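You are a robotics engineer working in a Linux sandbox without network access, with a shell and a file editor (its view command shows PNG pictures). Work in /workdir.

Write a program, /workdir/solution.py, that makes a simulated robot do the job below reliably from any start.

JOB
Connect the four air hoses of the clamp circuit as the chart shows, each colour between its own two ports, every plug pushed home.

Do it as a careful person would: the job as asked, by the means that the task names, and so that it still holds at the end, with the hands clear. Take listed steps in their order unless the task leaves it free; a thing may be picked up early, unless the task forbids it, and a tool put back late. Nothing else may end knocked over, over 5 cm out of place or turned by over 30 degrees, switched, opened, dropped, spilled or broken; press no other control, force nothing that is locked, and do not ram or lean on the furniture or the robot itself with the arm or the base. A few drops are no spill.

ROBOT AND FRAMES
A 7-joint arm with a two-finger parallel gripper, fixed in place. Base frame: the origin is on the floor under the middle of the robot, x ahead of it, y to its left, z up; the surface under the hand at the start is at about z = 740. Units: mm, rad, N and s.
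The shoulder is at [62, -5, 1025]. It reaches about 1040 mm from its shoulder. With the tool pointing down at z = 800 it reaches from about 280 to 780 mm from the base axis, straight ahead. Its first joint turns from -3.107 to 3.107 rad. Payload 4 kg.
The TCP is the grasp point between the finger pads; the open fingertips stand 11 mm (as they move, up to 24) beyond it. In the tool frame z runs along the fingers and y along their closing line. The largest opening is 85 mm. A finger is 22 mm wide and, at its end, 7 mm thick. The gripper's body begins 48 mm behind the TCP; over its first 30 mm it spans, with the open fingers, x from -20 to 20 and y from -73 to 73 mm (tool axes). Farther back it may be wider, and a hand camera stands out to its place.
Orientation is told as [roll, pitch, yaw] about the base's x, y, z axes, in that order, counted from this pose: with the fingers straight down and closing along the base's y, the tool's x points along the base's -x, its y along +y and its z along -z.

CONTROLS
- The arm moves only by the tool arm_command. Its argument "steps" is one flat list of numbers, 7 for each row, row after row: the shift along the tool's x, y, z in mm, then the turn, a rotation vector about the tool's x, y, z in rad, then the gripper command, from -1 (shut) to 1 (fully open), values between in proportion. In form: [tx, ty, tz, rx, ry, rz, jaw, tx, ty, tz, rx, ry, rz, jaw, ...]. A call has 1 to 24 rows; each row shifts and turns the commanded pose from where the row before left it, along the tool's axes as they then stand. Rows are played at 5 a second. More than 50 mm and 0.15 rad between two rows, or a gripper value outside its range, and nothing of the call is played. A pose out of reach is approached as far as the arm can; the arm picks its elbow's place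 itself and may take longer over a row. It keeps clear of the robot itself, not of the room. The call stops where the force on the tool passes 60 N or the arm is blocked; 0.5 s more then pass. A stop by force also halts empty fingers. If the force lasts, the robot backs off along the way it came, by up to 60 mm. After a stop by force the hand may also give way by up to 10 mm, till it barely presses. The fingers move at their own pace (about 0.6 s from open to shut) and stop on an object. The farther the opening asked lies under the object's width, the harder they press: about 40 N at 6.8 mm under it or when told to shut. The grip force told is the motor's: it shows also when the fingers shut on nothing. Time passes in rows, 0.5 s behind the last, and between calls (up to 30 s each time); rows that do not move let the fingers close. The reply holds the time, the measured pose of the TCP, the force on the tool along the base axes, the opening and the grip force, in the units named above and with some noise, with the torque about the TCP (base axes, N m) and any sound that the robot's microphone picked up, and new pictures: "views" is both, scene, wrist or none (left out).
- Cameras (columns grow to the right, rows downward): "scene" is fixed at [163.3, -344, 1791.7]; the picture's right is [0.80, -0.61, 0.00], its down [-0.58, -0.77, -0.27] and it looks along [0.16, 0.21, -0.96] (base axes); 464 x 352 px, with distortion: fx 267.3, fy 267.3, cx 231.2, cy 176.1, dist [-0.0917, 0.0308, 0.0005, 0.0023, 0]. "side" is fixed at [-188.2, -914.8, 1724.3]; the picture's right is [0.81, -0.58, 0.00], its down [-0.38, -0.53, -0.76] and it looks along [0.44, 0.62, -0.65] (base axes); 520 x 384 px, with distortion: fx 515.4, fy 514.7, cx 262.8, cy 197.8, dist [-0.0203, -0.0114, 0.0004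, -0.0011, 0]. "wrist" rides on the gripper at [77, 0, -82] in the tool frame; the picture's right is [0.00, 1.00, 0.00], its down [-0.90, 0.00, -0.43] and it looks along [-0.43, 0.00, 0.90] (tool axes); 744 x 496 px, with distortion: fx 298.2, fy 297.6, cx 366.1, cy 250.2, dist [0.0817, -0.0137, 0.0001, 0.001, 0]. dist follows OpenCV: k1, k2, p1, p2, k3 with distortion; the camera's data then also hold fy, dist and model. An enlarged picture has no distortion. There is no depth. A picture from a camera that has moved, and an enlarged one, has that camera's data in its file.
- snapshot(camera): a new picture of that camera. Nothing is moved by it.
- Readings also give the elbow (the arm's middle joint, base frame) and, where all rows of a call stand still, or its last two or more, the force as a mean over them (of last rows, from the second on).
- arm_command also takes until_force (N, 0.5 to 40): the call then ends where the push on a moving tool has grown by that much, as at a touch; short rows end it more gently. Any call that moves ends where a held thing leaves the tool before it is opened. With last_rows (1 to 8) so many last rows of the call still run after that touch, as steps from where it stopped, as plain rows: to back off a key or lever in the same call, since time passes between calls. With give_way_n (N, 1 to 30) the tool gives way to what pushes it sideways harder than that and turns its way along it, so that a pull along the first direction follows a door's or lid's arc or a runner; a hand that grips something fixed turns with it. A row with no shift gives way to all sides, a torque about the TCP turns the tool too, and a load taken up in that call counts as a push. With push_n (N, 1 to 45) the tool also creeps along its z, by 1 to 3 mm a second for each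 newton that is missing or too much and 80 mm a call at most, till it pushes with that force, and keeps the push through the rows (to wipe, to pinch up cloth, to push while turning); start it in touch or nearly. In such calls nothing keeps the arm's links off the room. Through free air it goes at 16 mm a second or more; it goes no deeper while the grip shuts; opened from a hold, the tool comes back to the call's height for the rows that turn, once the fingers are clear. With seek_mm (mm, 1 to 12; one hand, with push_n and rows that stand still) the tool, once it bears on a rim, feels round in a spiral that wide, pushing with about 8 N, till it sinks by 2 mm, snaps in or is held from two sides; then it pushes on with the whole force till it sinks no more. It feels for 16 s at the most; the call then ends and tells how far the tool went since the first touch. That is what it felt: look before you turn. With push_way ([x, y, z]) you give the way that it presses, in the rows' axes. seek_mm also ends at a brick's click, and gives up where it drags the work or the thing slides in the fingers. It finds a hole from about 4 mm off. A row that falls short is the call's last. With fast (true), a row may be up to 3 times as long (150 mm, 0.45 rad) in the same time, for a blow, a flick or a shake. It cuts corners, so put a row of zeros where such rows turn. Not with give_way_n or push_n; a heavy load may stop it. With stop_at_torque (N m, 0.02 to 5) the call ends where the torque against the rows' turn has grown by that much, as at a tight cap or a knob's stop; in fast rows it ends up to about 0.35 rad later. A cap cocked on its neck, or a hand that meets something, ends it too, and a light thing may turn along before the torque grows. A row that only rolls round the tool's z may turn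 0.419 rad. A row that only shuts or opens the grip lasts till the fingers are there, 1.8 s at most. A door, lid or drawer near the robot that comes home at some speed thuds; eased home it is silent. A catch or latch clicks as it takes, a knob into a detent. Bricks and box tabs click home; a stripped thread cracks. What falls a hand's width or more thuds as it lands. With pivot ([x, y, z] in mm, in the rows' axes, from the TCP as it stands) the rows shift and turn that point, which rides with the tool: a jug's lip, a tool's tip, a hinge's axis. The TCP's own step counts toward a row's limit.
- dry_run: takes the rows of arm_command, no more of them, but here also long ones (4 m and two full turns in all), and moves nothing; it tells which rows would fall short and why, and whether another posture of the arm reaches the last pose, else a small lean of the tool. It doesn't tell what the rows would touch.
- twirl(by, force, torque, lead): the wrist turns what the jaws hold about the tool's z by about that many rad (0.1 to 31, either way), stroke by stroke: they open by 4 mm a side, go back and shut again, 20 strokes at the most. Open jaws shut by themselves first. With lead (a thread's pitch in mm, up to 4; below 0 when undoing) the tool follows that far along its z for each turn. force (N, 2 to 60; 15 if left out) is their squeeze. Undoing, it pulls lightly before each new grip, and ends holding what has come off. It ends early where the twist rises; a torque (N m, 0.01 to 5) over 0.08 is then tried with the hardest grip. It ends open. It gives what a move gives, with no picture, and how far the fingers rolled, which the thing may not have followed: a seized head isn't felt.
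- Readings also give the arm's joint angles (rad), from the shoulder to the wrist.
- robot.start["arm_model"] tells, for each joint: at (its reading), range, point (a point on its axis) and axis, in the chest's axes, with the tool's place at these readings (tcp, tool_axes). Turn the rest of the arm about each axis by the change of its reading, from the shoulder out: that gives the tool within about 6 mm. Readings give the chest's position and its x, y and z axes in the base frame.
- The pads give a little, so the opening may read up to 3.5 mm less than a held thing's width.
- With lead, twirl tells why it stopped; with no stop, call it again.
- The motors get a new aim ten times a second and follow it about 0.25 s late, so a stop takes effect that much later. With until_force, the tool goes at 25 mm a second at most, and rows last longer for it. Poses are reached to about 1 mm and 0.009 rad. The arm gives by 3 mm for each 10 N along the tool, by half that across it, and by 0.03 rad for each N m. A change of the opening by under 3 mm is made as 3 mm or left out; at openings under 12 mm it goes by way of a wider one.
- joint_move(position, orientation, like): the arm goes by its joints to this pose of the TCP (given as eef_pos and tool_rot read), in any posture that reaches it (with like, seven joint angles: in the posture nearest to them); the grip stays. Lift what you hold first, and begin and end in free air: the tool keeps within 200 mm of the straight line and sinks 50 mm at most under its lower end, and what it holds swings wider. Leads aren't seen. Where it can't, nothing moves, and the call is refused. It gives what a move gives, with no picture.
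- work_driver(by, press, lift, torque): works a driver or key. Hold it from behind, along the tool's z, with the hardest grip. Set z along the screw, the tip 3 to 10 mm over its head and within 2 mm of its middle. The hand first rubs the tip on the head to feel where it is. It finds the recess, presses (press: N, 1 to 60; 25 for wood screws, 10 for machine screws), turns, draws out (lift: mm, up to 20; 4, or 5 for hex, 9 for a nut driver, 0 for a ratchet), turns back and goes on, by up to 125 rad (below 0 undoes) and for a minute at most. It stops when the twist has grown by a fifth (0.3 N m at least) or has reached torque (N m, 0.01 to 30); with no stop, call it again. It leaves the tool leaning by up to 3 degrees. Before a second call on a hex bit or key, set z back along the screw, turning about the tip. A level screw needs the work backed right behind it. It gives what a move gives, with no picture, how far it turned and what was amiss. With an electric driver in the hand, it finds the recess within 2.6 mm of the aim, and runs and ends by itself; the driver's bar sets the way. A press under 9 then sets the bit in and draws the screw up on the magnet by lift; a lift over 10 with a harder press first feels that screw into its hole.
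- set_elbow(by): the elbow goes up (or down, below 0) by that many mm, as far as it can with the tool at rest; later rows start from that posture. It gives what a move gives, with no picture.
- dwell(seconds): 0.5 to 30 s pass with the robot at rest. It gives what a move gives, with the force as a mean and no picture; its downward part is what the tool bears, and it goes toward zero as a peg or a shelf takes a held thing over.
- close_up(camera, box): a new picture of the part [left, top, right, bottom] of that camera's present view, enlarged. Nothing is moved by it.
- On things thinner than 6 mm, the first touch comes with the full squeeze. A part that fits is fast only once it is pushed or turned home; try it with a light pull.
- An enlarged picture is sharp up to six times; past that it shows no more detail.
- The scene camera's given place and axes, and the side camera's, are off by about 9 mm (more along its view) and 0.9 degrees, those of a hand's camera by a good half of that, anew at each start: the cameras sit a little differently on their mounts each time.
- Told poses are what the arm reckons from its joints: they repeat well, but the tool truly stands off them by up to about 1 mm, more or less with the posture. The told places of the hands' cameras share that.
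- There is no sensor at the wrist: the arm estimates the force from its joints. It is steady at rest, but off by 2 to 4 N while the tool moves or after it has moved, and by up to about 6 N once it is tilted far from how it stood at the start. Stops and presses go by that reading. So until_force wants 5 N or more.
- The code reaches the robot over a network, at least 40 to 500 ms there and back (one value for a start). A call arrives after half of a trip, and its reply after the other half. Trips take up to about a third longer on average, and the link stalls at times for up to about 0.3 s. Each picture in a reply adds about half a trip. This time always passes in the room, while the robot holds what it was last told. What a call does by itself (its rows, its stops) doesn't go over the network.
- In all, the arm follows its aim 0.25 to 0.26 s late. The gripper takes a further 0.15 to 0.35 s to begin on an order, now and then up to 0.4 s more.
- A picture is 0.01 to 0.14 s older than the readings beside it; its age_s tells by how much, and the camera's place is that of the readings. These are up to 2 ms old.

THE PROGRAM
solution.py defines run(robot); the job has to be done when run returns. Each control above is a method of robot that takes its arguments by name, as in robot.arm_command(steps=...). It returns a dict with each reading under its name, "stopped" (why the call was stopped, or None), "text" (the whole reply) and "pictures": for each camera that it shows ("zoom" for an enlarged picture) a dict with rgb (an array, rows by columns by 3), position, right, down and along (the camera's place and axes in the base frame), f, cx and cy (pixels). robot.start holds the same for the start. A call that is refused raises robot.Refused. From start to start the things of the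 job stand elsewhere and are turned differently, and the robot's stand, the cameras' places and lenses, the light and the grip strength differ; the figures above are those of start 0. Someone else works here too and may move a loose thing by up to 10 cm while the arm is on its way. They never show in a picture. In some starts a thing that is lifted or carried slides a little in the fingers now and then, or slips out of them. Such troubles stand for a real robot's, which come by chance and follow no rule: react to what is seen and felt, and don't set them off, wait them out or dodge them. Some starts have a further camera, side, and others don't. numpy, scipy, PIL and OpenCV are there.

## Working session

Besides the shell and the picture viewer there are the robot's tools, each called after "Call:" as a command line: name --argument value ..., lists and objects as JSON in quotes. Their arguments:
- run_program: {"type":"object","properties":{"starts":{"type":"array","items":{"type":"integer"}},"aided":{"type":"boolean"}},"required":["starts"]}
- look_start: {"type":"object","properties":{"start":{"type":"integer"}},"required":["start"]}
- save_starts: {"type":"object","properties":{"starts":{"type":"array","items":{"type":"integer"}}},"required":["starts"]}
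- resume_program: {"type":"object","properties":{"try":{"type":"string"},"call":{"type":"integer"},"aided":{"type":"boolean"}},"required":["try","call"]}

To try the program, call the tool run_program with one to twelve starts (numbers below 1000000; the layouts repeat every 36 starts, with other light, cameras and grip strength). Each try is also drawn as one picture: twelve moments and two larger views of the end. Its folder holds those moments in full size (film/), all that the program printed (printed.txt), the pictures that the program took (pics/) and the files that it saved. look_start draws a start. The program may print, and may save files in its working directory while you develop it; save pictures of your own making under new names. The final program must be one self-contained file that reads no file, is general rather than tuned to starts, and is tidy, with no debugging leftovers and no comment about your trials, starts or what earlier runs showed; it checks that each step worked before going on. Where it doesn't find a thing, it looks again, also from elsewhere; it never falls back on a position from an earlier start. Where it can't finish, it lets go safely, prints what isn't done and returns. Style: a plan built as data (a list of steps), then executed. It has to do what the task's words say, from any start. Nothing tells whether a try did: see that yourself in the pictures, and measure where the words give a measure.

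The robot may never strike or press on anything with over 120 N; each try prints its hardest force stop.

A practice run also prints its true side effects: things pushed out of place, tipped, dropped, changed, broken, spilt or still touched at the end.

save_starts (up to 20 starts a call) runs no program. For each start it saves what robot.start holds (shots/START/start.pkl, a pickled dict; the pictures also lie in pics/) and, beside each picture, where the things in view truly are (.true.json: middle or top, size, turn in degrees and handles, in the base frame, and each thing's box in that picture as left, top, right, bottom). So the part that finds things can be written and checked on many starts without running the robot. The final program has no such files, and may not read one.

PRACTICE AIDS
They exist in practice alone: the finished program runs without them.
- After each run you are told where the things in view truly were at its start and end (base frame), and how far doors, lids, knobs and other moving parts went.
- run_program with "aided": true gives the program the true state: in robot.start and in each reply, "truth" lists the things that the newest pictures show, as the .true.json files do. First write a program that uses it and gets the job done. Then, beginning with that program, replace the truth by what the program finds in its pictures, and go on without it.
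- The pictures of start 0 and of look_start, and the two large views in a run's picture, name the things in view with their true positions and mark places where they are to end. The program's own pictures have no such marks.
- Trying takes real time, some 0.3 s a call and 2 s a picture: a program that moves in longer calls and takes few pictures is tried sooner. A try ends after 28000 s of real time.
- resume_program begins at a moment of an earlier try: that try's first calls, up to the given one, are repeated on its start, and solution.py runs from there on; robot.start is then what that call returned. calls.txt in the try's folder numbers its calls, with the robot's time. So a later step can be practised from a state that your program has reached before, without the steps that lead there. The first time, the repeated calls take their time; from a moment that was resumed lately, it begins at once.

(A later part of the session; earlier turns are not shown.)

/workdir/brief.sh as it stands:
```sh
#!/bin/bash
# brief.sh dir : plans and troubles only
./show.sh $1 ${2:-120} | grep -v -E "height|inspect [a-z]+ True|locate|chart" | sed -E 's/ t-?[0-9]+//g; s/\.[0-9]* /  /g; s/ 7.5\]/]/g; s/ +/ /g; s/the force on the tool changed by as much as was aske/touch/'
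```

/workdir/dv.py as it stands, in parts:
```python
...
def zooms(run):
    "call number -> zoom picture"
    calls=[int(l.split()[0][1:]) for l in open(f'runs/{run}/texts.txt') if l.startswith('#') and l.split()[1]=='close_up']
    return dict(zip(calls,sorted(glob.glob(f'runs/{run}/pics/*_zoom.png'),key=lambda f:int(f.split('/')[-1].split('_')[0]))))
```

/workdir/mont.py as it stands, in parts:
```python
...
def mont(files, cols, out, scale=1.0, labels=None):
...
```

View /workdir/runs/040_start39/film.png

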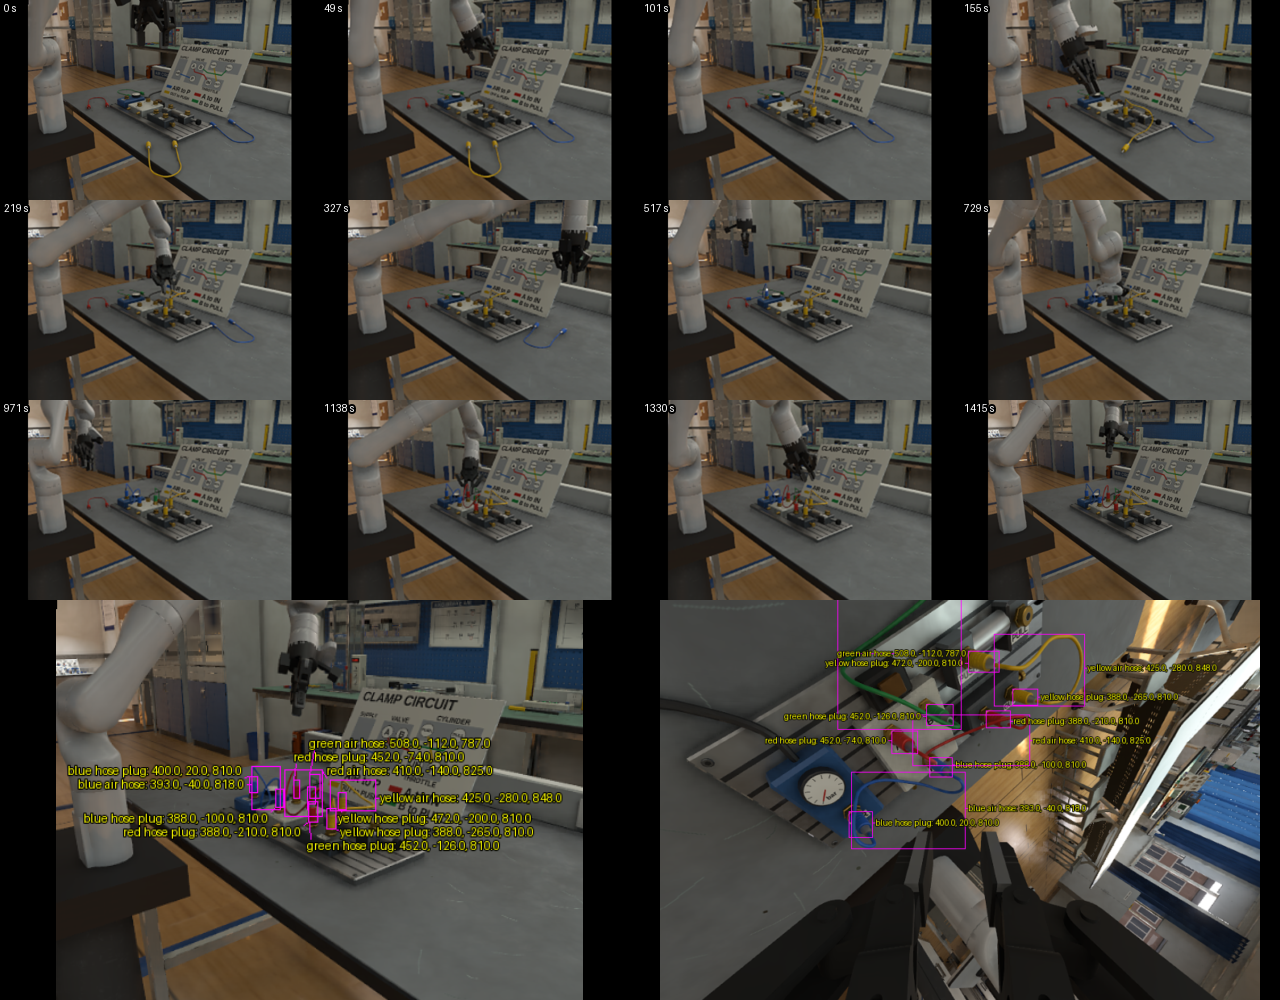

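```bash
cd /workdir && ./brief.sh runs/040_start39 150 | grep -v -E "held|picked" | head -70; cat src/f_plan.py
```

```text
#17 42s True board [387 -100 740.3] 0 fix [-0 2 3 ] {'red': array([-91., 213.]), 'yellow': array([-101., -265.]), 'green': array([107., 253
 plan OUT az 60 from [-68 -289 ] h54 lean 35 cost 0 spot [-108 -293 ] h-164
#52 133s press True depth 13 peak 20
#54 134s LET_GO -0 {}
 plan PUSH az 60 from [-108 -290 ] h-156 lean 45 cost 0 spot None
#90 214s press True depth 13 peak 22
#92 215s LET_GO -0 {}
 plan SHIFT from [226 -298 ] h70 lean 90 cost 0 spot [185 -375 ] h-0
 plan AIR az -120 from [185 -375 ] h7 lean 45 cost 0 spot [41 285 ] h114
#165 439s press True depth 13 peak 27
#167 441s LET_GO 0 {}
 plan SHIFT from [30 288 ] h61 lean 90 cost 0 spot [5 280 ] h150
 plan P az -30 from [-1 273 8.8] h138 lean 35 cost 0 spot None
#228 586s press True depth 13 peak 25
#230 587s LET_GO -0 {}
 plan B az -135 from [192 252 ] h-89 lean 45 cost 0 spot [172 -154 ] h-84
#276 728s press True depth 13 peak 25
#278 729s LET_GO 0 {}
 #0 TROUBLE in next_move it lies where it cannot be taken
 #0 TROUBLE in next_move it lies where it cannot be taken
 #0 TROUBLE in next_move it lies where it cannot be taken
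 #0 TROUBLE in next_move it lies where it cannot be taken
 #0 TROUBLE in next_move it lies where it cannot be taken
 #0 TROUBLE in next_move it lies where it cannot be taken
 #0 TROUBLE in next_move it lies where it cannot be taken
 #0 TROUBLE in next_move it lies where it cannot be taken
 #0 TROUBLE in next_move it lies where it cannot be taken
 #0 TROUBLE in next_move it lies where it cannot be taken
 plan IN az 75 from [-130 228 ] h-111 lean 35 cost 0 spot [-84 -255 ] h-154
#413 1044s press False depth 1 peak 13
#427 1060s press True depth 13 peak 35
#429 1061s LET_GO 0 {}
 plan A az 45 from [-86 -256 ] h-177 lean 45 cost 1 spot None
#465 1143s press True depth 13 peak 25
#467 1144s LET_GO -0 {}
476 REFUSED joint_move it found no way there; nothing moved
 #0 TROUBLE in next_move it lies where it cannot be taken
 #0 TROUBLE in next_move it lies where it cannot be taken
 #0 TROUBLE in next_move it lies where it cannot be taken
 #0 TROUBLE in next_move it lies where it cannot be taken
 #0 TROUBLE in next_move it lies where it cannot be taken
 #0 TROUBLE in next_move it lies where it cannot be taken
 #0 TROUBLE in next_move it lies where it cannot be taken
 #0 TROUBLE in next_move it lies where it cannot be taken
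 #0 TROUBLE in next_move it lies where it cannot be taken
 #0 TROUBLE in next_move it lies where it cannot be taken
calls 607 cpu 140
# ------------------------------------------------------------------ planning
HOVER, HIGH = 32.0, 110.0                 # the last look before a grasp; the way down to it
LEAN_COSTS = {35: 0.0, 45: 0.1, 55: 0.6, 70: 0.2, 90: 0.0, 110: 0.2}   # degrees between fingers and plug
SEATING_LEANS = (35, 45, 55)
AZIMUTHS = np.radians(np.arange(-180, 180, 15))
HANG, HANG_OUT = 250.0, 55.0              # how far a free plug hangs under its upright mate, and away from the hand
TOUCHDOWN = 205.0                         # how far from its mate's port that plug is set down
# How that plug may come to lie: its distance from the port, and how far it turns the way its hose is wound.
LANDINGS = [(168, 0.6), (160, 0.4), (160, 0.8)]
# Ways to lift a free hose: a cost, and how far along, upright and swung the plug is when its mate hangs free.
LIFTS = [(0, 0, 0.8, 0), (0.1, 0, 0.8, 0.6), (0.3, 0.5, 0.8, 0.6), (0.4, 0.5, 0.45, 0.3)]
SPOTS = [*itertools.product((-105, 185), range(-420, 330, 45)),        # free bench round the board
         *itertools.product((-50, 5, 60, 115), (-420, -375, -330, 235, 280, 325))]
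OVER_PORT = 45.0                          # a carried plug arrives this far over its home
LEG = 5                                   # poses for each leg of a way
FORESIGHT, NO_PROSPECT = 0.3, 2.5         # how much the next move's cost counts; the cost of having no next move

# The tool's way from the grasp on; the port it ends at, if any; where a loose plug will then lie.
Move = collections.namedtuple("Move", "cost way grasp port spot")
# A route for a plug: stations(plug, azimuth of the hand); the bearing of the plug's mate from the port; how far
# that bearing turns on the way, if the mate is home; else where it will lie, and the sign of the winding for that.
Route = collections.namedtuple("Route", "cost port stations outward sweep spot sense")


def held_plug(lean, bite):
    """A plug in the tool frame whose axis passes this far inside the pads' leading corner."""
    sin, cos = np.sin(np.radians(lean)), np.cos(np.radians(lean))
    axis, inward = np.array([sin, 0, cos]), np.array([cos, 0, -sin])
    on_axis = np.array([-np.copysign(PAD_HALF, cos), 0, fingertip(HOLD_OPENING)]) + bite * inward
    on_pads = bite * abs(cos) / -sin, min(bite * sin / abs(cos), (2 * PAD_HALF - bite * abs(cos)) / sin)
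    return Plug(on_axis + (np.sign(cos) * np.mean(on_pads) + 2 * (lean in SEATING_LEANS)) * axis, axis)


def pose_holding(held, plug, side):
    """The tool pose that puts the held plug here, with the camera to this side of it."""
    inward = across(held.axis, np.array([held.axis[2], 0, -held.axis[0]]))
    side = across(plug.axis, side)
    axes = (np.stack([plug.axis, side, np.cross(plug.axis, side)], axis=1)
            @ np.stack([held.axis, inward, np.cross(held.axis, inward)]))
    return pose(axes, plug.middle - axes @ held.middle)


class Grasp:
    """A way to take a plug, or its hose stub mm behind it; side is where the camera is."""

    def __init__(self, plug, lean, bite, side, stub=0.0):
        self.plug, self.side, self.stub, self.held = plug, side, stub, held_plug(lean, bite)
        self.tool = pose_holding(self.held, plug, side)
        self.cost = 0.05 * (10 - bite) + LEAN_COSTS[lean] + 0.5 * abs(self.tool[2, 1]) + stub / 100
        self.q = self.q_high = None


def sides_of(plug):
    """Directions square to the plug from which a hand can come down on it."""
    top, rolls = across(plug.axis), AZIMUTHS[:, None]
    sides = np.cos(rolls) * top + np.sin(rolls) * np.cross(plug.axis, top)
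    return sides[np.abs(np.cross(sides, plug.axis)[:, 2]) < 0.6]


def raised(poses, height):
    poses = np.array(poses)
    poses[..., 2, 3] += height
    return poses


def backed(tools, distance):
    """Tool poses drawn back upwards in the plane between the fingers."""
    tools = np.array(tools)
    closing = tools[..., :3, 1]
    tools[..., :3, 3] += distance * unit(UP - closing * closing[..., 2:])
    return tools


def azimuth_of(tool, held):
    """To which side of the plug the hand is once the plug is stood upright the shortest way."""
    stand = Rotation.align_vectors([-UP], [tool[:3, :3] @ held.axis])[0].as_matrix()
    return bearing(-stand @ tool[:3, 2])


def both_ways(angle):
    """The turns, of up to 4 rad, that come to this angle."""
    short = wrap(angle)
    return [way for way in (short, short - np.copysign(2 * np.pi, short)) if abs(way) < 4]


def winding(route, azimuth, swing):
    """How far the hose ends up wound round a hand that starts at this azimuth; at 0 it falls away from it."""
    if route.sweep is None:
        return wrap(route.outward - azimuth - swing - np.pi)
    return wrap(route.outward - route.sweep - azimuth - np.pi) + route.sweep - swing


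def carry_way(grasp, route, azimuth, swing):
    """Tool poses that take the held plug through the route's stations.

    A station is a place for the plug, how far it is upright by then and how far it is swung."""
    stand = Rotation.align_vectors([-UP], [grasp.plug.axis])[0].as_rotvec()
    stations = [(grasp.plug.middle, 0, 0), (grasp.plug.middle + 45 * UP, 0, 0), *route.stations(grasp.plug, azimuth)]
    table = np.array([[*place, upright, swung] for place, upright, swung in stations])
    table = np.concatenate([np.linspace(a, b, LEG + 1)[1:] for a, b in zip(table, table[1:])])
    way = np.tile(np.eye(4), (len(table), 1, 1))
    way[:, :3, :3] = turn(table[:, 4:] * swing * UP) @ turn(table[:, 3:4] * stand) @ grasp.tool[:3, :3]
    way[:, :3, 3] = table[:, :3] - way[:, :3, :3] @ grasp.held.middle
    return way


class Planner:
    """Grasps and ways for one hose. It shuns what it has tried since the last plug went home."""

    def __init__(self, room, joints, colour, ports):
        self.room, self.joints, self.colour, self.ports = room, joints, colour, ports
        self.known_costs = {}             # seat costs worked out in this round
        self.routes = []                  # for a free hose, in this round
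        self.forget()

    def forget(self):
        self.rounds = 0                   # plans asked for
        self.taken = []                   # grasps
        self.laid = []                    # spots
        self.seatings = []                # ports and the hand's azimuth there

    @property
    def free_ports(self):
        return [port for port in self.ports if port not in self.room.seated]

    @property
    def anchor(self):
        """Where the hose leaves its seated plug, or None."""
        return next((self.room.home(port).at(FERRULE_END) for port in self.ports if port in self.room.seated), None)

    def next_move(self, plugs):
        """Seats one of the loose plugs; else lays one where it is easier to take; else drags the hose there."""
        self.rounds += 1
        self.known_costs = {}
        self.routes = [route for port in self.ports if self.anchor is None for route in self.laying_routes(port)]
        fresh = [plug for plug in plugs if sum(plug.off(g.plug)[0] < 10 for g in self.taken) < 2]
        move = self.seating(self.plug_grasps(fresh, plugs, SEATING_LEANS))
        if move is None or (self.anchor is None and move.cost > 4 and len(self.laid) < 2):
            shift = self.shifting(self.plug_grasps(fresh, plugs, LEAN_COSTS))
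            if move is None or (shift and self.prospect([shift.spot]) < FORESIGHT * (move.cost - 1.5)):
                move = shift or self.shifting(self.hose_grasps(plugs))
        if move is None:
            raise Trouble("it lies where it cannot be taken")
        self.taken.append(move.grasp)
        if move.port is None:
            self.laid.append(move.spot)
        return move

    # ---- grasps
    def workable(self, grasps, cloud):
        """Those of the grasps that are free and in reach, one for each posture, cheapest first."""
        room, joints = self.room, self.joints
        grasps = [g for g in grasps if g.tool[2, 2] < -0.45]
        for g in grasps:
            g.cost += sum(far < 10 and turned < 0.35 for far, turned in (gap(g.tool, old.tool) for old in self.taken))
        tools = np.array([g.tool for g in grasps]).reshape(-1, 4, 4)
        for back, opening in ((0, GRIP_OPENING), (0, HOLD_OPENING), (14, GRIP_OPENING), (HOVER, GRIP_OPENING),
                              (65, GRIP_OPENING)):
            if not grasps:
                return []
            fingers, rest = room.clearance(backed(tools, back), opening)
            pinched, brushed = brushing(cloud, backed(tools, back), opening)
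            costs = (0.06 * (5 - fingers).clip(0) + 0.03 * (12 - rest).clip(0)
                     + 0.25 * pinched.clip(0, 4) + 0.02 * brushed.clip(0, 15))
            for g, cost in zip(grasps, costs):
                g.cost += cost
            free = (fingers > 0.5) & (rest > 4)
            grasps, tools = list(itertools.compress(grasps, free)), tools[free]
        found = []
        ways = raised(np.repeat(backed(tools, HOVER)[:, None], 4, axis=1), np.linspace(0, HIGH, 4))
        for swivel in SWIVELS if grasps else []:
            low, margin = joints.solve(tools, swivel)
            trail, on_the_way = joints.follow(low, ways)
            margin = np.minimum(margin, on_the_way)
            free = (margin > 0.08) & (room.arm_clearance(joints.forward(low)[1]) > 8)
            for i in np.nonzero(free)[0]:
                g = copy.copy(grasps[i])
                g.q, g.q_high = low[i], trail[i, -1]
                g.cost += 0.3 * abs(swivel) + 3 * max(0, 0.3 - margin[i])
                found.append(g)
        return sorted(found, key=lambda g: g.cost)

    def acceptable(self, grasps, others):
        """The workable grasps, with these plugs in the way too; the more rounds, the less choosy."""
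        loose, self.room.loose = self.room.loose, self.room.loose + others
        grasps = self.workable(grasps, self.room.cloud())
        self.room.loose = loose
        return [g for g in grasps if g.cost < 1.5 + 0.5 * self.rounds + g.stub / 100]

    def plug_grasps(self, wanted, plugs, leans):
        grasps = []
        for plug in wanted:
            grasps += self.acceptable([Grasp(plug, *how) for how in itertools.product(leans, (7, 10), sides_of(plug))],
                                      [mate for mate in plugs if mate is not plug])
        return sorted(grasps, key=lambda g: g.cost)

    def hose_grasps(self, plugs):
        """Grasps on the hose near a loose plug, or near where it runs out of sight."""
        cloud, anchor, grasps = self.room.hoses[self.colour], self.anchor, []
        if not len(cloud):
            return []
        farthest = cloud[np.linalg.norm(cloud - (cloud.mean(axis=0) if anchor is None else anchor), axis=1).argmax()]
        ends = [plug.at(FERRULE_END) for plug in plugs] or [farthest]
        for middle, direction in stretches(cloud):
            to_end = min((end - middle for end in ends), key=np.linalg.norm)
            hold = self.room.settled(Plug(middle, direction * np.copysign(1, direction @ to_end)), HOSE_RADIUS)
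            stub = np.linalg.norm(to_end) - FERRULE_END + (0 if plugs else 30)
            if 40 < stub < (170 if anchor is None else 130):
                grasps += [Grasp(hold, *how, stub) for how in itertools.product((70, 90, 110), (2, 7), sides_of(hold))]
        return self.acceptable(grasps, plugs)

    def ease(self, plugs):
        """For each of these lying plugs, the cost of the best plain leaning grasp (3 if there is none)."""
        costs = {id(plug): 3.0 for plug in plugs}
        grasps = [Grasp(plug, lean, 7, UP) for plug in plugs for lean in (35, 45)]
        for g in self.workable(grasps, self.room.cloud(but=self.colour)):
            costs[id(g.plug)] = min(costs[id(g.plug)], g.cost)
        return np.array(list(costs.values()))

    def clutter(self, a, b):
        """A cost for the other hoses round the line from a to b."""
        return 0.03 * min(30, np.sum(rod_distance(self.room.cloud(but=self.colour), a, b) < 40))

    def prospect(self, spots):
        """A cost for seating a plug that may lie on any of these spots."""
        costs = []
        for spot in spots:
            grasps = [Grasp(spot, lean, 7, UP) for lean in SEATING_LEANS]
            move = self.seating(self.workable(grasps, self.room.cloud(but=self.colour)), patience=400)
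            costs.append(min(FORESIGHT * move.cost, NO_PROSPECT) if move else NO_PROSPECT)
        return np.mean(costs)

    def first_workable(self, moves):
        """The cheapest move that the arm can follow without touching anything. Their ways come as functions."""
        room, joints = self.room, self.joints
        moves = sorted(moves, key=lambda move: move.cost)
        for start in range(0, len(moves), 100):
            some = moves[start:start + 100]
            ways = np.array([move.way() for move in some])
            trails, margins = joints.follow(np.array([move.grasp.q for move in some]), ways)
            for i in np.argsort([move.cost for move in some] + 3 * (0.3 - margins).clip(0)):
                if margins[i] > 0.08 and room.arm_clearance(joints.forward(trails[i])[1]).min() > 8:
                    fingers, rest = room.clearance(ways[i, 2:-3], HOLD_OPENING)
                    if fingers.min() > 1 and rest.min() > 5:
                        return some[i]._replace(way=ways[i])
        return None

    # ---- to a port
    def seat_costs(self, held, port):
        """What it costs to push the held plug home with the hand at each azimuth (inf: no room)."""
        room, cloud = self.room, self.room.cloud(but=self.colour)
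        tools = np.array([pose_holding(held, room.home(port), heading(a)) for a in AZIMUTHS])
        cost = np.zeros(len(tools))
        for height, back, opening in ((-2, 0, HOLD_OPENING), (0, 0, GRIP_OPENING), (0, 25, GRIP_OPENING),
                                      (25, 0, HOLD_OPENING), (50, 0, HOLD_OPENING), (75, 0, HOLD_OPENING)):
            poses = raised(tools, height)
            poses[:, :3, 3] -= back * poses[:, :3, 2]
            fingers, rest = room.clearance(poses, opening)
            pinched, brushed = brushing(cloud, poses, opening)
            cost += 0.06 * (12 - rest).clip(0) + 0.15 * pinched.clip(0, 6) + 0.03 * brushed.clip(0, 20)
            cost[(fingers < -4) | (rest < 5)] = np.inf
        over = room.home(port).at(-10)
        cost += [0.1 * min(7, np.sum(rod_distance(cloud, over, over + 125 * heading(a)) < 25)) for a in AZIMUTHS]
        for other in room.seated:                             # a plug between the camera and the port
            cost += [2.5 * ramp(rod_distance(room.home(other).at(-10), over, over + 125 * heading(a)), 16, 8)
                     for a in AZIMUTHS]
        for old_port, azimuth in self.seatings:
            cost += (old_port == port) & (np.abs(wrap(AZIMUTHS - azimuth)) < 0.5)
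        return cost

    def arrival(self, port, height, upright=1):
        home = self.room.home(port).middle
        return [(home + height * UP, upright, 1), (home + OVER_PORT * UP, 1, 1), (home, 1, 1)]

    def tethered_stations(self, port, halfway, late, plug, _):
        """For a plug whose mate is home: up, across and down. If late, it is stood upright only over the port."""
        bench = self.room.bench
        return [(np.r_[plug.middle[:2], max(bench + 130, plug.middle[2] + 55)], 0.4 if late else 0.3, 0),
                (np.r_[halfway[:2], bench + 190], 0.5 if late else 0.8, 0.5),
                *self.arrival(port, 110, 0.7 if late else 1)]

    def tethered_routes(self, plug):
        """For a plug whose mate is home: routes that pass the mate on either side."""
        port, = self.free_ports
        first, last = self.anchor - plug.middle, self.anchor - self.room.ports[port]
        routes = []
        for sweep, late in itertools.product(both_ways(bearing(last) - bearing(first)), (False, True)):
            radius = max(70, np.cos(sweep / 2) * np.linalg.norm([first[:2], last[:2]], axis=1).mean())
            halfway = self.anchor - radius * heading(bearing(first) + sweep / 2)
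            stations = functools.partial(self.tethered_stations, port, halfway, late)
            cost = 0.3 * max(0, abs(sweep) - np.pi) + 0.2 * late
            routes.append(Route(cost, port, stations, bearing(last), sweep, None, 0))
        return routes

    def laying_stations(self, port, tip, early, upright, swung, plug, azimuth):
        """Up till the mate hangs free, across, down with the mate at tip, and to the port."""
        start, foot = (np.r_[place[:2], self.room.bench] for place in (plug.middle, self.room.ports[port]))
        down = tip + HANG_OUT * heading(azimuth)
        return [(start + 0.3 * early * (down - start) + 200 * UP, upright - 0.4, 0.2 * swung),
                (start + early * (down - start) + (HANG + 150) * UP, upright, swung),
                (down + (HANG + 150) * UP, 1, 0.9), (down + HANG * UP, 1, 1),
                ((down + foot) / 2 + 190 * UP, 1, 1), *self.arrival(port, 75)]

    def laying_routes(self, port):
        """For a free hose: routes to this port on which the other plug comes to lie on the bench, easy to take."""
        room, foot = self.room, np.r_[self.room.ports[port][:2], self.room.bench]
        ways = [(a, sense) for a in np.radians(np.arange(0, 360, 10)) for sense in (1, -1)
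                if room.is_open(foot + TOUCHDOWN * heading(a), 32)
                and room.distance(foot + np.outer((165, TOUCHDOWN), heading(a)), False).min() > 30]
        mates = [[Plug(foot + far * heading(a) + SLEEVE_RADIUS * UP, heading(a + sense * turned))
                  for far, turned in LANDINGS] for a, sense in ways]
        room.seated[port] = self.colour
        costs = self.ease(sum(mates, [])).reshape(-1, len(LANDINGS)).mean(axis=1)
        costs += [self.clutter(foot + 60 * heading(a), foot + TOUCHDOWN * heading(a)) for a, _ in ways]
        routes = []
        for i in np.argsort(costs):
            angle, sense = ways[i]
            if all(route.sense != sense or abs(wrap(route.outward - angle)) > 0.45 for route in routes):
                cost, tip = costs[i] + self.prospect(mates[i][1:]), foot + TOUCHDOWN * heading(angle)
                for extra, *lift in LIFTS:
                    stations = functools.partial(self.laying_stations, port, tip, *lift)
                    routes.append(Route(cost + extra, port, stations, angle, None, mates[i][0], sense))
        del room.seated[port]
        return routes

    def finishing(self, port, height):
        """A grasp on the plug that stands in this port, so far above its home."""
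        self.rounds += 1
        room, cloud = self.room, self.room.cloud()
        plug = Plug(room.home(port).at(-np.clip(height, 3, 7)), -UP)
        grasps = self.workable([Grasp(plug, lean, 7, heading(a)) for lean in SEATING_LEANS for a in AZIMUTHS],
                               cloud[rod_distance(cloud, plug.at(-25), plug.at(20)) > 13])
        if not grasps:
            raise Trouble(f"its plug in {port} cannot be taken")
        self.taken.append(grasps[0])
        return grasps[0]

    def seating(self, grasps, patience=8000):
        """The cheapest move that takes a plug to a free port, out of no more than so many."""
        if not grasps:
            return None
        routes, moves = self.routes if self.anchor is None else self.tethered_routes(grasps[0].plug), []
        for grasp, route in itertools.product(grasps[:14], routes):
            key = (route.port, *grasp.held.middle, *self.room.seated)
            if key not in self.known_costs:
                self.known_costs[key] = self.seat_costs(grasp.held, route.port)
            start = azimuth_of(grasp.tool, grasp.held)
            for azimuth, cost in zip(AZIMUTHS, self.known_costs[key] + grasp.cost + route.cost):
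                for swing in both_ways(azimuth - start):
                    wound = winding(route, start, swing)
                    wound = wound * route.sense or abs(wound)
                    if np.isfinite(cost) and 0.1 * abs(route.sense) <= wound < 2.0 + 0.1 * self.rounds:
                        way = functools.partial(carry_way, grasp, route, azimuth, swing)
                        moves.append(Move(cost + 0.15 * abs(swing) + 0.5 * max(0, wound - 1.2),
                                          way, grasp, route.port, route.spot))
        return self.first_workable(moves[::1 + len(moves) // patience])

    # ---- to a better place on the bench
    def shift_way(self, grasp, spot):
        """Tool poses that lay a plug on the spot: stem first if it is held itself, else trailing its hose."""
        level = Rotation.align_vectors([unit(grasp.plug.axis * [1, 1, 0])], [grasp.plug.axis])[0].as_matrix()
        axes = turn(wrap(bearing(spot.axis) - bearing(grasp.plug.axis)) * UP) @ level @ grasp.tool[:3, :3]
        laid, top = pose(axes, spot.at(-grasp.stub) - axes @ grasp.held.middle), 125 + 0.8 * grasp.stub
        way = [grasp.tool, backed(grasp.tool, 45), raised(grasp.tool, max(55, top - grasp.plug.middle[2] + spot.middle[2]))]
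        if grasp.stub:
            ahead = shifted(laid, (grasp.stub + 25) * spot.axis)
            way += [raised(ahead, top), raised(ahead, grasp.stub + 20), raised(laid, 20), raised(laid, 8)]
        else:
            way += [shifted(laid, top * UP - 50 * spot.axis), raised(laid, 30), raised(laid, 1.5)]
        way = np.concatenate([between(A, B, np.arange(1, LEG + 1) / LEG) for A, B in zip(way, way[1:])])
        if grasp.stub and self.anchor is not None:
            out = way[:, :3, 3] + way[:, :3, :3] @ grasp.held.middle - self.anchor
            tether = max(HOSE_LENGTH - 20 - 1.2 * grasp.stub, np.linalg.norm(grasp.plug.middle - self.anchor))
            way[:, :3, 3] -= unit(out) * (np.linalg.norm(out, axis=1, keepdims=True) - tether).clip(0)
        return way

    def shifting(self, grasps):
        """The cheapest move that lays a plug where it is easy to take."""
        if not grasps:
            return None
        room, anchor = self.room, self.anchor
        spots = [Plug([x, y, SLEEVE_RADIUS], heading(a)).moved(room.board) for x, y in SPOTS for a in AZIMUTHS[::2]]
        if anchor is None:
            spots = [spot for spot in spots if spot.off(grasps[0].plug)[0] < 300 and room.is_open(spot.middle, 110)]
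        else:
            spots = [spot for spot in spots
                     if np.linalg.norm(out := spot.at(FERRULE_END) - anchor) < 190 and unit(out) @ spot.axis > -0.2]
        spots = [spot for spot in spots if room.distance(spot.middle[None], False)[0] >= room.REACH]
        eases, ranked, moves = self.ease(spots), [], []
        for spot, cost in zip(spots, eases):
            beside = [c for other, c in zip(spots, eases) if other.off(spot)[0] < 1 and other.off(spot)[1] < 0.6]
            cost += np.mean(beside) + self.clutter(spot.at(-90), spot.at(30))
            cost += sum(far < 50 and turned < 0.8 for far, turned in map(spot.off, [grasps[0].plug, *self.laid]))
            if anchor is not None:                            # a bent hose turns the plug when it is let go
                cost += max(0, 0.4 - unit(spot.middle - anchor) @ spot.axis)
            far, turned = grasps[0].plug.off(spot)
            ranked.append((cost + far / 300 + 0.25 * turned, spot))
        for rank, (cost, spot) in enumerate(sorted(ranked, key=lambda entry: entry[0])):
            turned = [Plug(spot.middle, turn(a * UP) @ spot.axis) for a in ([0] if anchor is None else [0.35, -0.35])]
            cost += self.prospect(turned) if rank * len(turned) < 32 else NO_PROSPECT
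            moves += [Move(g.cost + cost, functools.partial(self.shift_way, g, spot), g, None, spot) for g in grasps[:8]]
        return self.first_workable(moves)
```

```bash
cd /workdir && cat src/d_room.py; grep -h LET_GO runs/040_start*/log.txt | awk '{printf "%.1f ", $4}'
```

```text
# ------------------------------------------------------------------ room for the hand
PAD_HALF = 11.0
HOLD_OPENING, GRIP_OPENING, WIDE_OPENING = 15.0, 25.0, 85.0


def fingertip(opening):
    """How far the fingertips stand beyond the TCP."""
    return 24.2 - 57.15 + np.sqrt(57.15 ** 2 - (opening / 2 - 5) ** 2)


def hand_boxes(opening):
    """The hand as boxes in the tool frame; the first four are the fingers."""
    half, tip = opening / 2, fingertip(opening)
    paired = [((-PAD_HALF, PAD_HALF), (half, half + 7.5), (tip - 36, tip)),
              ((-7, 7), (half + 7.5, half + 14), (tip - 36, tip - 6)),
              ((-15, 15), (half + 1, half + 35), (-30, tip - 36)),
              ((-19, 19), (9, 50 + 0.6 * half), (-48, -30))]
    boxes = [(x, tuple(sorted(sign * np.array(y))), z) for x, y, z in paired for sign in (1, -1)]
    return boxes + [((-20, 20), (-63 - 0.24 * half, 63 + 0.24 * half), (-78, -48)),
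                    ((-20, 20), (-46, 46), (-97, -78)),
                    ((-38, 38), (-18, 18), (-270, -97)), ((-29, 29), (-29, 29), (-270, -97)),
                    ((-18, 18), (-38, 38), (-270, -97)),
                    ((-54, -30), (-18, 18), (-122, -80)),
                    ((37, 70), (-6, 6), (-128, -103)), ((63, 101), (-18, 18), (-122, -82)),
                    ((35, 79), (-46, 46), (-168, -136))]


def skin(boxes, spacing):
    """Points all over the boxes' faces."""
    points = []
    for box in boxes:
        lines = [np.linspace(low, high, int(np.ceil((high - low) / spacing)) + 1) for low, high in box]
        grid = np.array(list(itertools.product(*lines)))
        points.append(grid[((grid == grid.min(axis=0)) | (grid == grid.max(axis=0))).any(axis=1)])
    return np.concatenate(points)


@functools.cache
def hand_skin(opening):
    boxes = hand_boxes(opening)
    return skin(boxes[:4], 6), skin(boxes[4:], 15)


def box_distance(points, box):
    low, high = np.array(box, float).T
    out = np.maximum(low - points, points - high)
    return np.linalg.norm(out.clip(0), axis=-1) + out.max(axis=-1).clip(None, 0)


def rod_distance(points, a, b):
    share = ((points - a) @ (b - a) / np.sum((b - a) ** 2)).clip(0, 1)
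    return np.linalg.norm(points - a - share[..., None] * (b - a), axis=-1)


def brushing(cloud, poses, opening):
    """For each tool pose, how many of these hose points the fingers and the rest of the hand meet."""
    cloud = cloud[box_distance(cloud, list(zip(poses[:, :3, 3].min(axis=0), poses[:, :3, 3].max(axis=0)))) < 190]
    local = np.einsum("nji,nkj->nki", poses[:, :3, :3], cloud - poses[:, None, :3, 3])
    local[..., 1] = np.abs(local[..., 1])
    fingers = ((-PAD_HALF, PAD_HALF), (8, opening / 2 + 8), (-12, fingertip(opening)))
    rest = np.min([box_distance(local, box) for box in hand_boxes(opening)[4:] if box[1][1] > 0], axis=0)
    return (box_distance(local, fingers) < 3).sum(axis=1), (rest < 2).sum(axis=1)


class Room:
    """What the hand has to keep clear of."""

    REACH = 40.0                          # distances are told up to this

    def __init__(self, board, ports, column):
        self.board, self.ports, self.column = board, ports, column
        self.bench = board[2, 3]
        self.seated = {}                  # port name -> colour
        self.loose = []                   # plugs lying about, other than the one wanted
        self.hoses = {colour: np.zeros((0, 3)) for colour in HUES}

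    def cloud(self, but=None):
        """The points on all hoses but this one."""
        return np.concatenate([points for colour, points in self.hoses.items() if colour != but])

    def home(self, port):
        """A plug as it stands when it is home in this port."""
        return Plug(self.ports[port] + SLEEVE_HALF * UP, -UP)

    def stands_in(self, plug, port):
        return rod_distance(plug.middle, *self.home(port).at([-10, 15])) < 8

    def is_open(self, points, rim=-30):
        """Whether these places are on the bench, this far from its edges, and not hidden by the chart."""
        x, y, _ = np.moveaxis(carried(inverse(self.board), points), -1, 0)
        on_chart = (x > CHART_FOOT[0]) & (y > CHART_SPAN[0] - 40) & (y < CHART_SPAN[1] + 40)
        return (box_distance(np.stack([x, y], axis=-1), BENCH) < -rim) & ~on_chart

    def settled(self, plug, radius=SLEEVE_RADIUS):
        """The plug laid flat on the bench if it was measured nearly so."""
        if plug.middle[2] - self.bench - radius > 1.2 or abs(plug.axis[2]) > 0.2:
            return plug
        return Plug(np.r_[plug.middle[:2], self.bench + radius], plug.axis * [1, 1, 0])

    def distance(self, points, bench=True):
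        """From each point to the nearest solid thing."""
        local = carried(inverse(self.board), points)
        nearest = np.minimum(self.REACH, local[..., 2]) if bench else np.full(local.shape[:-1], self.REACH)
        slope = np.subtract(CHART_TOP, CHART_FOOT)
        along, out = unit(slope), unit([-slope[1], slope[0]])
        side = local[..., ::2] - CHART_FOOT
        on_chart = np.stack([side @ along, local[..., 1], side @ out], axis=-1)
        nearest = np.minimum(nearest, box_distance(on_chart, ((0, np.hypot(*slope)), CHART_SPAN, (-60, 0))))
        nearest = np.minimum(nearest, rod_distance(points, self.column * [1, 1, 0], self.column) - 75)
        low = local[..., 2] < 100 + self.REACH
        found, inside, outside = nearest[low], local[low], points[low]
        for box in BLOCKS:
            found = np.minimum(found, box_distance(inside, box))
        for a, b in itertools.pairwise(SUPPLY_LINE):
            found = np.minimum(found, rod_distance(inside, a, b) - 5)
        for plug in self.loose + [self.home(port) for port in self.seated]:
            found = np.minimum(found, rod_distance(outside, plug.at(-17), plug.at(19)) - SLEEVE_RADIUS)
        nearest[low] = found
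        return nearest

    def clearance(self, poses, opening):
        """For each tool pose, how far the fingers (bench aside) and the rest are from solid things."""
        fingers, rest = (np.einsum("nij,kj->nki", poses[:, :3, :3], points) + poses[:, None, :3, 3]
                         for points in hand_skin(opening))
        under = fingers[..., 2].min(axis=1) < self.bench - 0.5
        return np.where(under, -1, self.distance(fingers, False).min(axis=1)), self.distance(rest).min(axis=1)

    def arm_clearance(self, places):
        """How far forearm and wrist are from solid things, from the joints' places."""
        shares = np.linspace(0, 1, 5)[:, None]
        points = np.concatenate([places[:, None, a] + shares * (places[:, None, b] - places[:, None, a])
                                 for a, b in ((3, 5), (5, 6))], axis=1)
        around = 52 * np.concatenate([np.eye(3), -np.eye(3), unit(corners([(-1, 1)] * 3))])
        return self.distance(points[:, :, None] + around).min(axis=(1, 2))


-0.2 -0.4 0.0 -0.1 0.4 0.0 -0.1 0.0 0.0 0.0 0.0 -0.4 0.0 0.1 0.0 -0.2 1.0 0.0 -0.2 0.6 0.6 -0.2 0.0 0.4 0.6 0.0 0.3 0.2 0.2 -0.0 -0.0 0.4 -0.1 -0.1 0.1 0.0 1.5 2.0 0.0 1.7 1.4 1.6 1.7 -0.1 0.0 0.0 0.3 -0.2 -0.3 -0.6 0.0 0.0 0.6 0.0 0.0 0.0 0.0 0.0 0.8 -0.3 0.0 0.0 -0.2 -0.5 0.0 0.1 0.2 -0.5 0.0 0.0 0.0 -0.0 0.0 0.0 0.0 
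```

```bash
cd /workdir && grep -n "locate green" runs/040_start39/log.txt | cut -c1-200 | head -8; ls runs/040_start39/*.pkl | tr '\n' ' '; sed -n 1,40p src/b_board.py; cat dv.py; cat t46.py; ls runs/040_start39/pics | sed -n '100,135p' | tr '\n' ' '
```

```text
53:#247 621s locate green ['[108.3 252.    7.5] h-89 t0 err [ 0.2 -0.6  0.8] tilt 90', '[192.3 252.1   7.5] h-89 t0 err [ 0.2 -0.6  0.8] tilt 90'] others 0
63:#291 762s locate green ['[ 148.9 -130.9    7.5] h-77 t0 err [ 0.2 -0.6  0.8] tilt 90'] others 0
66:#301 781s locate green ['[ 149.1 -131.4    7.5] h-78 t0 err [ 0.4 -1.1  0.8] tilt 90'] others 0
69:#311 799s locate green ['[ 149.  -131.1    7.5] h-77 t0 err [ 0.3 -0.8  0.8] tilt 90'] others 0
72:#321 818s locate green ['[ 149.1 -131.3    7.5] h-77 t0 err [ 0.4 -1.   0.8] tilt 90'] others 0
75:#331 836s locate green ['[ 149.1 -131.3    7.5] h-77 t0 err [ 0.4 -1.   0.8] tilt 90'] others 0
78:#341 856s locate green ['[ 149.  -131.2    7.5] h-77 t0 err [ 0.3 -0.9  0.8] tilt 90'] others 0
81:#351 875s locate green ['[ 149.1 -131.     7.5] h-77 t0 err [ 0.4 -0.6  0.8] tilt 90'] others 0
runs/040_start39/loc025.pkl runs/040_start39/loc065.pkl runs/040_start39/loc111.pkl runs/040_start39/loc135.pkl runs/040_start39/loc178.pkl runs/040_start39/loc203.pkl runs/040_start39/loc247.pkl runs/040_start39/loc291.pkl runs/040_start39/loc301.pkl runs/040_start39/loc311.pkl runs/040_start39/loc321.pkl runs/040_start39/loc331.pkl runs/040_start39/loc341.pkl runs/040_start39/loc351.pkl runs/040_start39/loc361.pkl runs/040_start39/loc371.pkl runs/040_start39/loc381.pkl runs/040_start39/loc390.pkl runs/040_start39/loc440.pkl runs/040_start39/loc503.pkl runs/040_start39/loc513.pkl runs/040_start39/loc523.pkl runs/040_start39/loc533.pkl runs/040_start39/loc543.pkl runs/040_start39/loc553.pkl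 runs/040_start39/loc563.pkl runs/040_start39/loc573.pkl runs/040_start39/loc583.pkl runs/040_start39/loc593.pkl # ------------------------------------------------------------------ finding the board
def brass(view):
    """How brass-coloured each pixel is, from 0 to 1."""
    r, g, b = cv2.split(balanced(view.rgb))
    return ((np.minimum(r, 1.3 * g) - b) / (r + 20) / 0.45).clip(0, 1).astype(np.float32)


def ring_response(flat, grain):
    """Where a level map with this many mm a pixel shows a brass ring round a bore."""
    span = np.arange(-int(17 / grain), int(17 / grain) + 1) * grain
    x, y = np.meshgrid(span, span)
    radius = np.hypot(x, y)

    def mean(zone):
        return cv2.filter2D(flat, -1, (zone / zone.sum()).astype(np.float32))

    ring = (radius > 4.8) & (radius < 8.0)
    weakest = np.min([mean(ring & (side > 0)) for side in (x, -x, y, -y)], axis=0)
    return weakest - mean(radius < 3.2), mean((radius > 14) & (radius < 17))


def level_grid(middle, half, grain):
    span = np.arange(-half, half + grain / 2, grain)
    x, y = np.meshgrid(span, span)
    return np.stack([x, y, 0 * x], axis=-1) + middle


def ring_places(view, z):
    """Places at height z where the picture shows something like a port."""
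    grid = level_grid(np.r_[view.eye[:2], z], 520, 1.0)
    bore, around = ring_response(sample(brass(view), view.pixels(grid)), 1.0)
    score = bore - 0.5 * around
    peaks = (score == ndimage.maximum_filter(score, 15)) & (score > 0.12)
    return grid[peaks][np.argsort(-score[peaks])[:40], :2]


def match_board(places):
    """The board's pose that puts most ports on these places, and how many those are."""
    model = np.array([complex(*xy) for xy in PORTS.values()])
    seen = places[:, 0] + 1j * places[:, 1]
import json,cv2,pickle,glob,numpy as np
from core import *
from mont import mont
np.set_printoptions(precision=2,suppress=True,linewidth=200)
def pic(f):
    j=json.load(open(f[:-4]+'.json')); j['rgb']=cv2.imread(f)[:,:,::-1]; return j
def loadloc(f):
    d=pickle.load(open(f,'rb')); r=Room.__new__(Room); r.__dict__.update(d['room']); mk=lambda p:Plug(p['middle'],p['axis'])
    r.loose=[mk(p) for p in d['loose']]; d['plugs']=[mk(p) for p in d['plugs']]; d['room']=r; return d
def draw(view,plug,im=None,col=(255,0,255)):
    im=np.ascontiguousarray(view.rgb[:,:,::-1].clip(0,255).astype(np.uint8)) if im is None else im
    for p in view.pixels(np.r_[outline(plug,view.eye)[0],plug.at(np.array([26.,-23]))]): cv2.circle(im,tuple(int(round(x)) for x in p),1,col,-1)
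    return im
def mount_of(run):
    st=View(pic(run+'/pics/000_wrist.png')); return st
import re
def zooms(run):
    "call number -> zoom picture"
    calls=[int(l.split()[0][1:]) for l in open(f'runs/{run}/texts.txt') if l.startswith('#') and l.split()[1]=='close_up']
    return dict(zip(calls,sorted(glob.glob(f'runs/{run}/pics/*_zoom.png'),key=lambda f:int(f.split('/')[-1].split('_')[0]))))
from dv import *
import sys
import os
def top(run,loc,title=''):
    d=loadloc(f'runs/{run}/loc{loc:03d}.pkl'); r=d['room']; S=1.3
    im=np.full((int(380*S),int(480*S),3),255,np.uint8)
    P=lambda x,y:(int((190-y)*S),int((220-x)*S))
    for b in BLOCKS[:-1]: cv2.rectangle(im,P(b[0][0],b[1][0]),P(b[0][1],b[1][1]),(150,150,150),1)
    col=dict(red=(0,0,255),yellow=(0,180,200),green=(0,160,0),blue=(255,0,0))
    for c,pts in r.hoses.items():
        L=carried(inverse(r.board),pts); shown=[]
        for p in L:
            cv2.circle(im,P(*p[:2]),2,col[c],-1)
        for p in L:
            if all(np.linalg.norm(p-q)>30 for q in shown):
                shown.append(p); cv2.putText(im,'%d'%p[2],P(p[0],p[1]-4),0,0.38,(0,0,0),1)
    cv2.putText(im,run+' %d'%loc,(4,14),0,0.5,(0,0,0),1)
    return im
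if __name__=='__main__':
    ims=[]
    for run in sys.argv[1:]:
        locs=[int(f[-7:-4]) for f in sorted(glob.glob(f'runs/{run}/loc*.pkl')) if pickle.load(open(f,'rb'))['colour']=='red']
        ims.append(top(run,locs[0]))
    mont(ims,2 if len(ims)<5 else 4,'v/m.png',1 if len(ims)<5 else 0.75)
270_zoom.png 276_zoom.json 276_zoom.png 279_zoom.json 279_zoom.png 282_zoom.json 282_zoom.png 284_zoom.json 284_zoom.png 286_zoom.json 286_zoom.png 288_zoom.json 288_zoom.png 293_zoom.json 293_zoom.png 306_zoom.json 306_zoom.png 308_zoom.json 308_zoom.png 322_zoom.json 322_zoom.png 329_zoom.json 329_zoom.png 332_zoom.json 332_zoom.png 335_zoom.json 335_zoom.png 341_zoom.json 341_zoom.png 343_zoom.json 343_zoom.png 346_zoom.json 346_zoom.png 351_zoom.json 351_zoom.png 353_zoom.json 
```

```bash
cd /workdir && sed -n 1,60p src/a_base.py; cat > t60.py <<'E'
from dv import *
z=zooms('040_start39')
ks=[k for k in z if 280<k<=291]
print(ks)
mont([cv2.imread(z[k]) for k in ks],3,'v/m.png',0.7)
E
python3 t60.py; ls t3*.py t4*.py; grep -l next_move t*.py
```

```text
"""Connect the four air hoses of the clamp circuit.

The hand camera finds the board and is calibrated on its ports. Each plug is then found in two
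or more pictures, taken with a leaning hand, stood upright over its port and pushed home.
Units: mm, rad, N. Poses are 4 x 4 matrices in the base frame unless said otherwise.
"""
import collections
import copy
import functools
import itertools

import cv2
import numpy as np
from scipy import ndimage
from scipy.optimize import least_squares
from scipy.spatial.transform import Rotation

# ------------------------------------------------------------------ the parts
# Board frame: origin on the bench under port P, x towards the chart, y to the left, z up.
PORTS = {"AIR": (12, 120), "P": (0, 0), "A": (64, 26), "B": (64, -26),
         "IN": (0, -110), "OUT": (0, -165), "PUSH": (84, -100), "PULL": (84, -195)}
PORT_HEIGHT, NUT_HEIGHT, NUT_RADIUS = 58.0, 14.0, 9.7
BENCH_Z = 740.0                       # first guess; measured from the ports
BENCH = ((-175, 490), (-700, 505))
SUPPLY = ((-23, 91), (87, 151), (0, 46))
BRASS_PARTS = [((x - 11, x + 11), (y - 11, y + 11), (44, PORT_HEIGHT)) for x, y in PORTS.values()] + [
    ((-43, -24), (28, 40), (24, 37)), ((-43, -24), (-40, -28), (24, 37)),       # silencers
    ((-9, 7), (-210, -186), (24, 40))]                                          # throttle screw
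BLOCKS = BRASS_PARTS + [
    SUPPLY,
    ((-46, 130), (-278, 180), (0, 13)),                                         # plate
    ((43, 86), (99, 143), (44, 58)),                                            # gauge
    ((-26, 87), (-53, 53), (0, 46)), ((86, 120), (-25, 25), (0, 50)),           # valve, its button
    ((-25, 23), (-189, -82), (0, 46)),                                          # throttle
    ((51, 103), (-211, -81), (0, 46)), ((72, 96), (-254, -210), (18, 42)),      # cylinder, its rod
    ((485, 560), (-700, 505), (0, 90))]                                         # back rail
SUPPLY_LINE = np.array([(88, 120, 26), (120, 120, 24), (141, 128, 14), (162, 149, 6), (190, 190, 5),
                        (215, 210, 5), (245, 222, 5), (300, 229, 5), (485, 238, 5)], float)
CHART_FOOT, CHART_TOP, CHART_SPAN = (240, 0), (385, 280), (-262, 162)
# The lines of the chart's legend, in the order of work, and where the colour swatch of each is.
LEGEND = {("OUT", "PUSH"): (253, 122, 26), ("AIR", "P"): (267, 122, 53),
          ("B", "PULL"): (253, -72, 26), ("A", "IN"): (267, -72, 53)}

# A plug, along its axis from the middle of the coloured sleeve.
SLEEVE_RADIUS, SLEEVE_HALF, STEM_END, FERRULE_END = 7.5, 13.0, 26.0, -23.0
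RIB_RADIUS, RIM_RADIUS, SHOULDER_RADIUS, FERRULE_RADIUS, NECK_RADIUS = 8.0, 7.05, 6.7, 5.0, 3.6
STEM_RADIUS, STEM_LENGTH = 3.0, STEM_END - SLEEVE_HALF
HOSE_RADIUS, HOSE_LENGTH = 2.0, 290.0
HUES = {"red": 2.5, "yellow": 44.5, "green": 135.0, "blue": 219.5}

UP = np.array([0.0, 0.0, 1.0])
TOOL_DOWN = np.diag([-1.0, 1.0, -1.0])


class Trouble(Exception):
    """A step did not work; the message says how."""


# ------------------------------------------------------------------ geometry
def unit(v):
[285, 288, 291]
t3.py
t30.py
t31.py
t32.py
t33.py
t34.py
t35.py
t36.py
t37.py
t38.py
t39.py
t4.py
t40.py
t41.py
t42.py
t43.py
t44.py
t45.py
t46.py
t47.py
t48.py
t49.py
t15.py
t27.py
t40.py
t43.py
```

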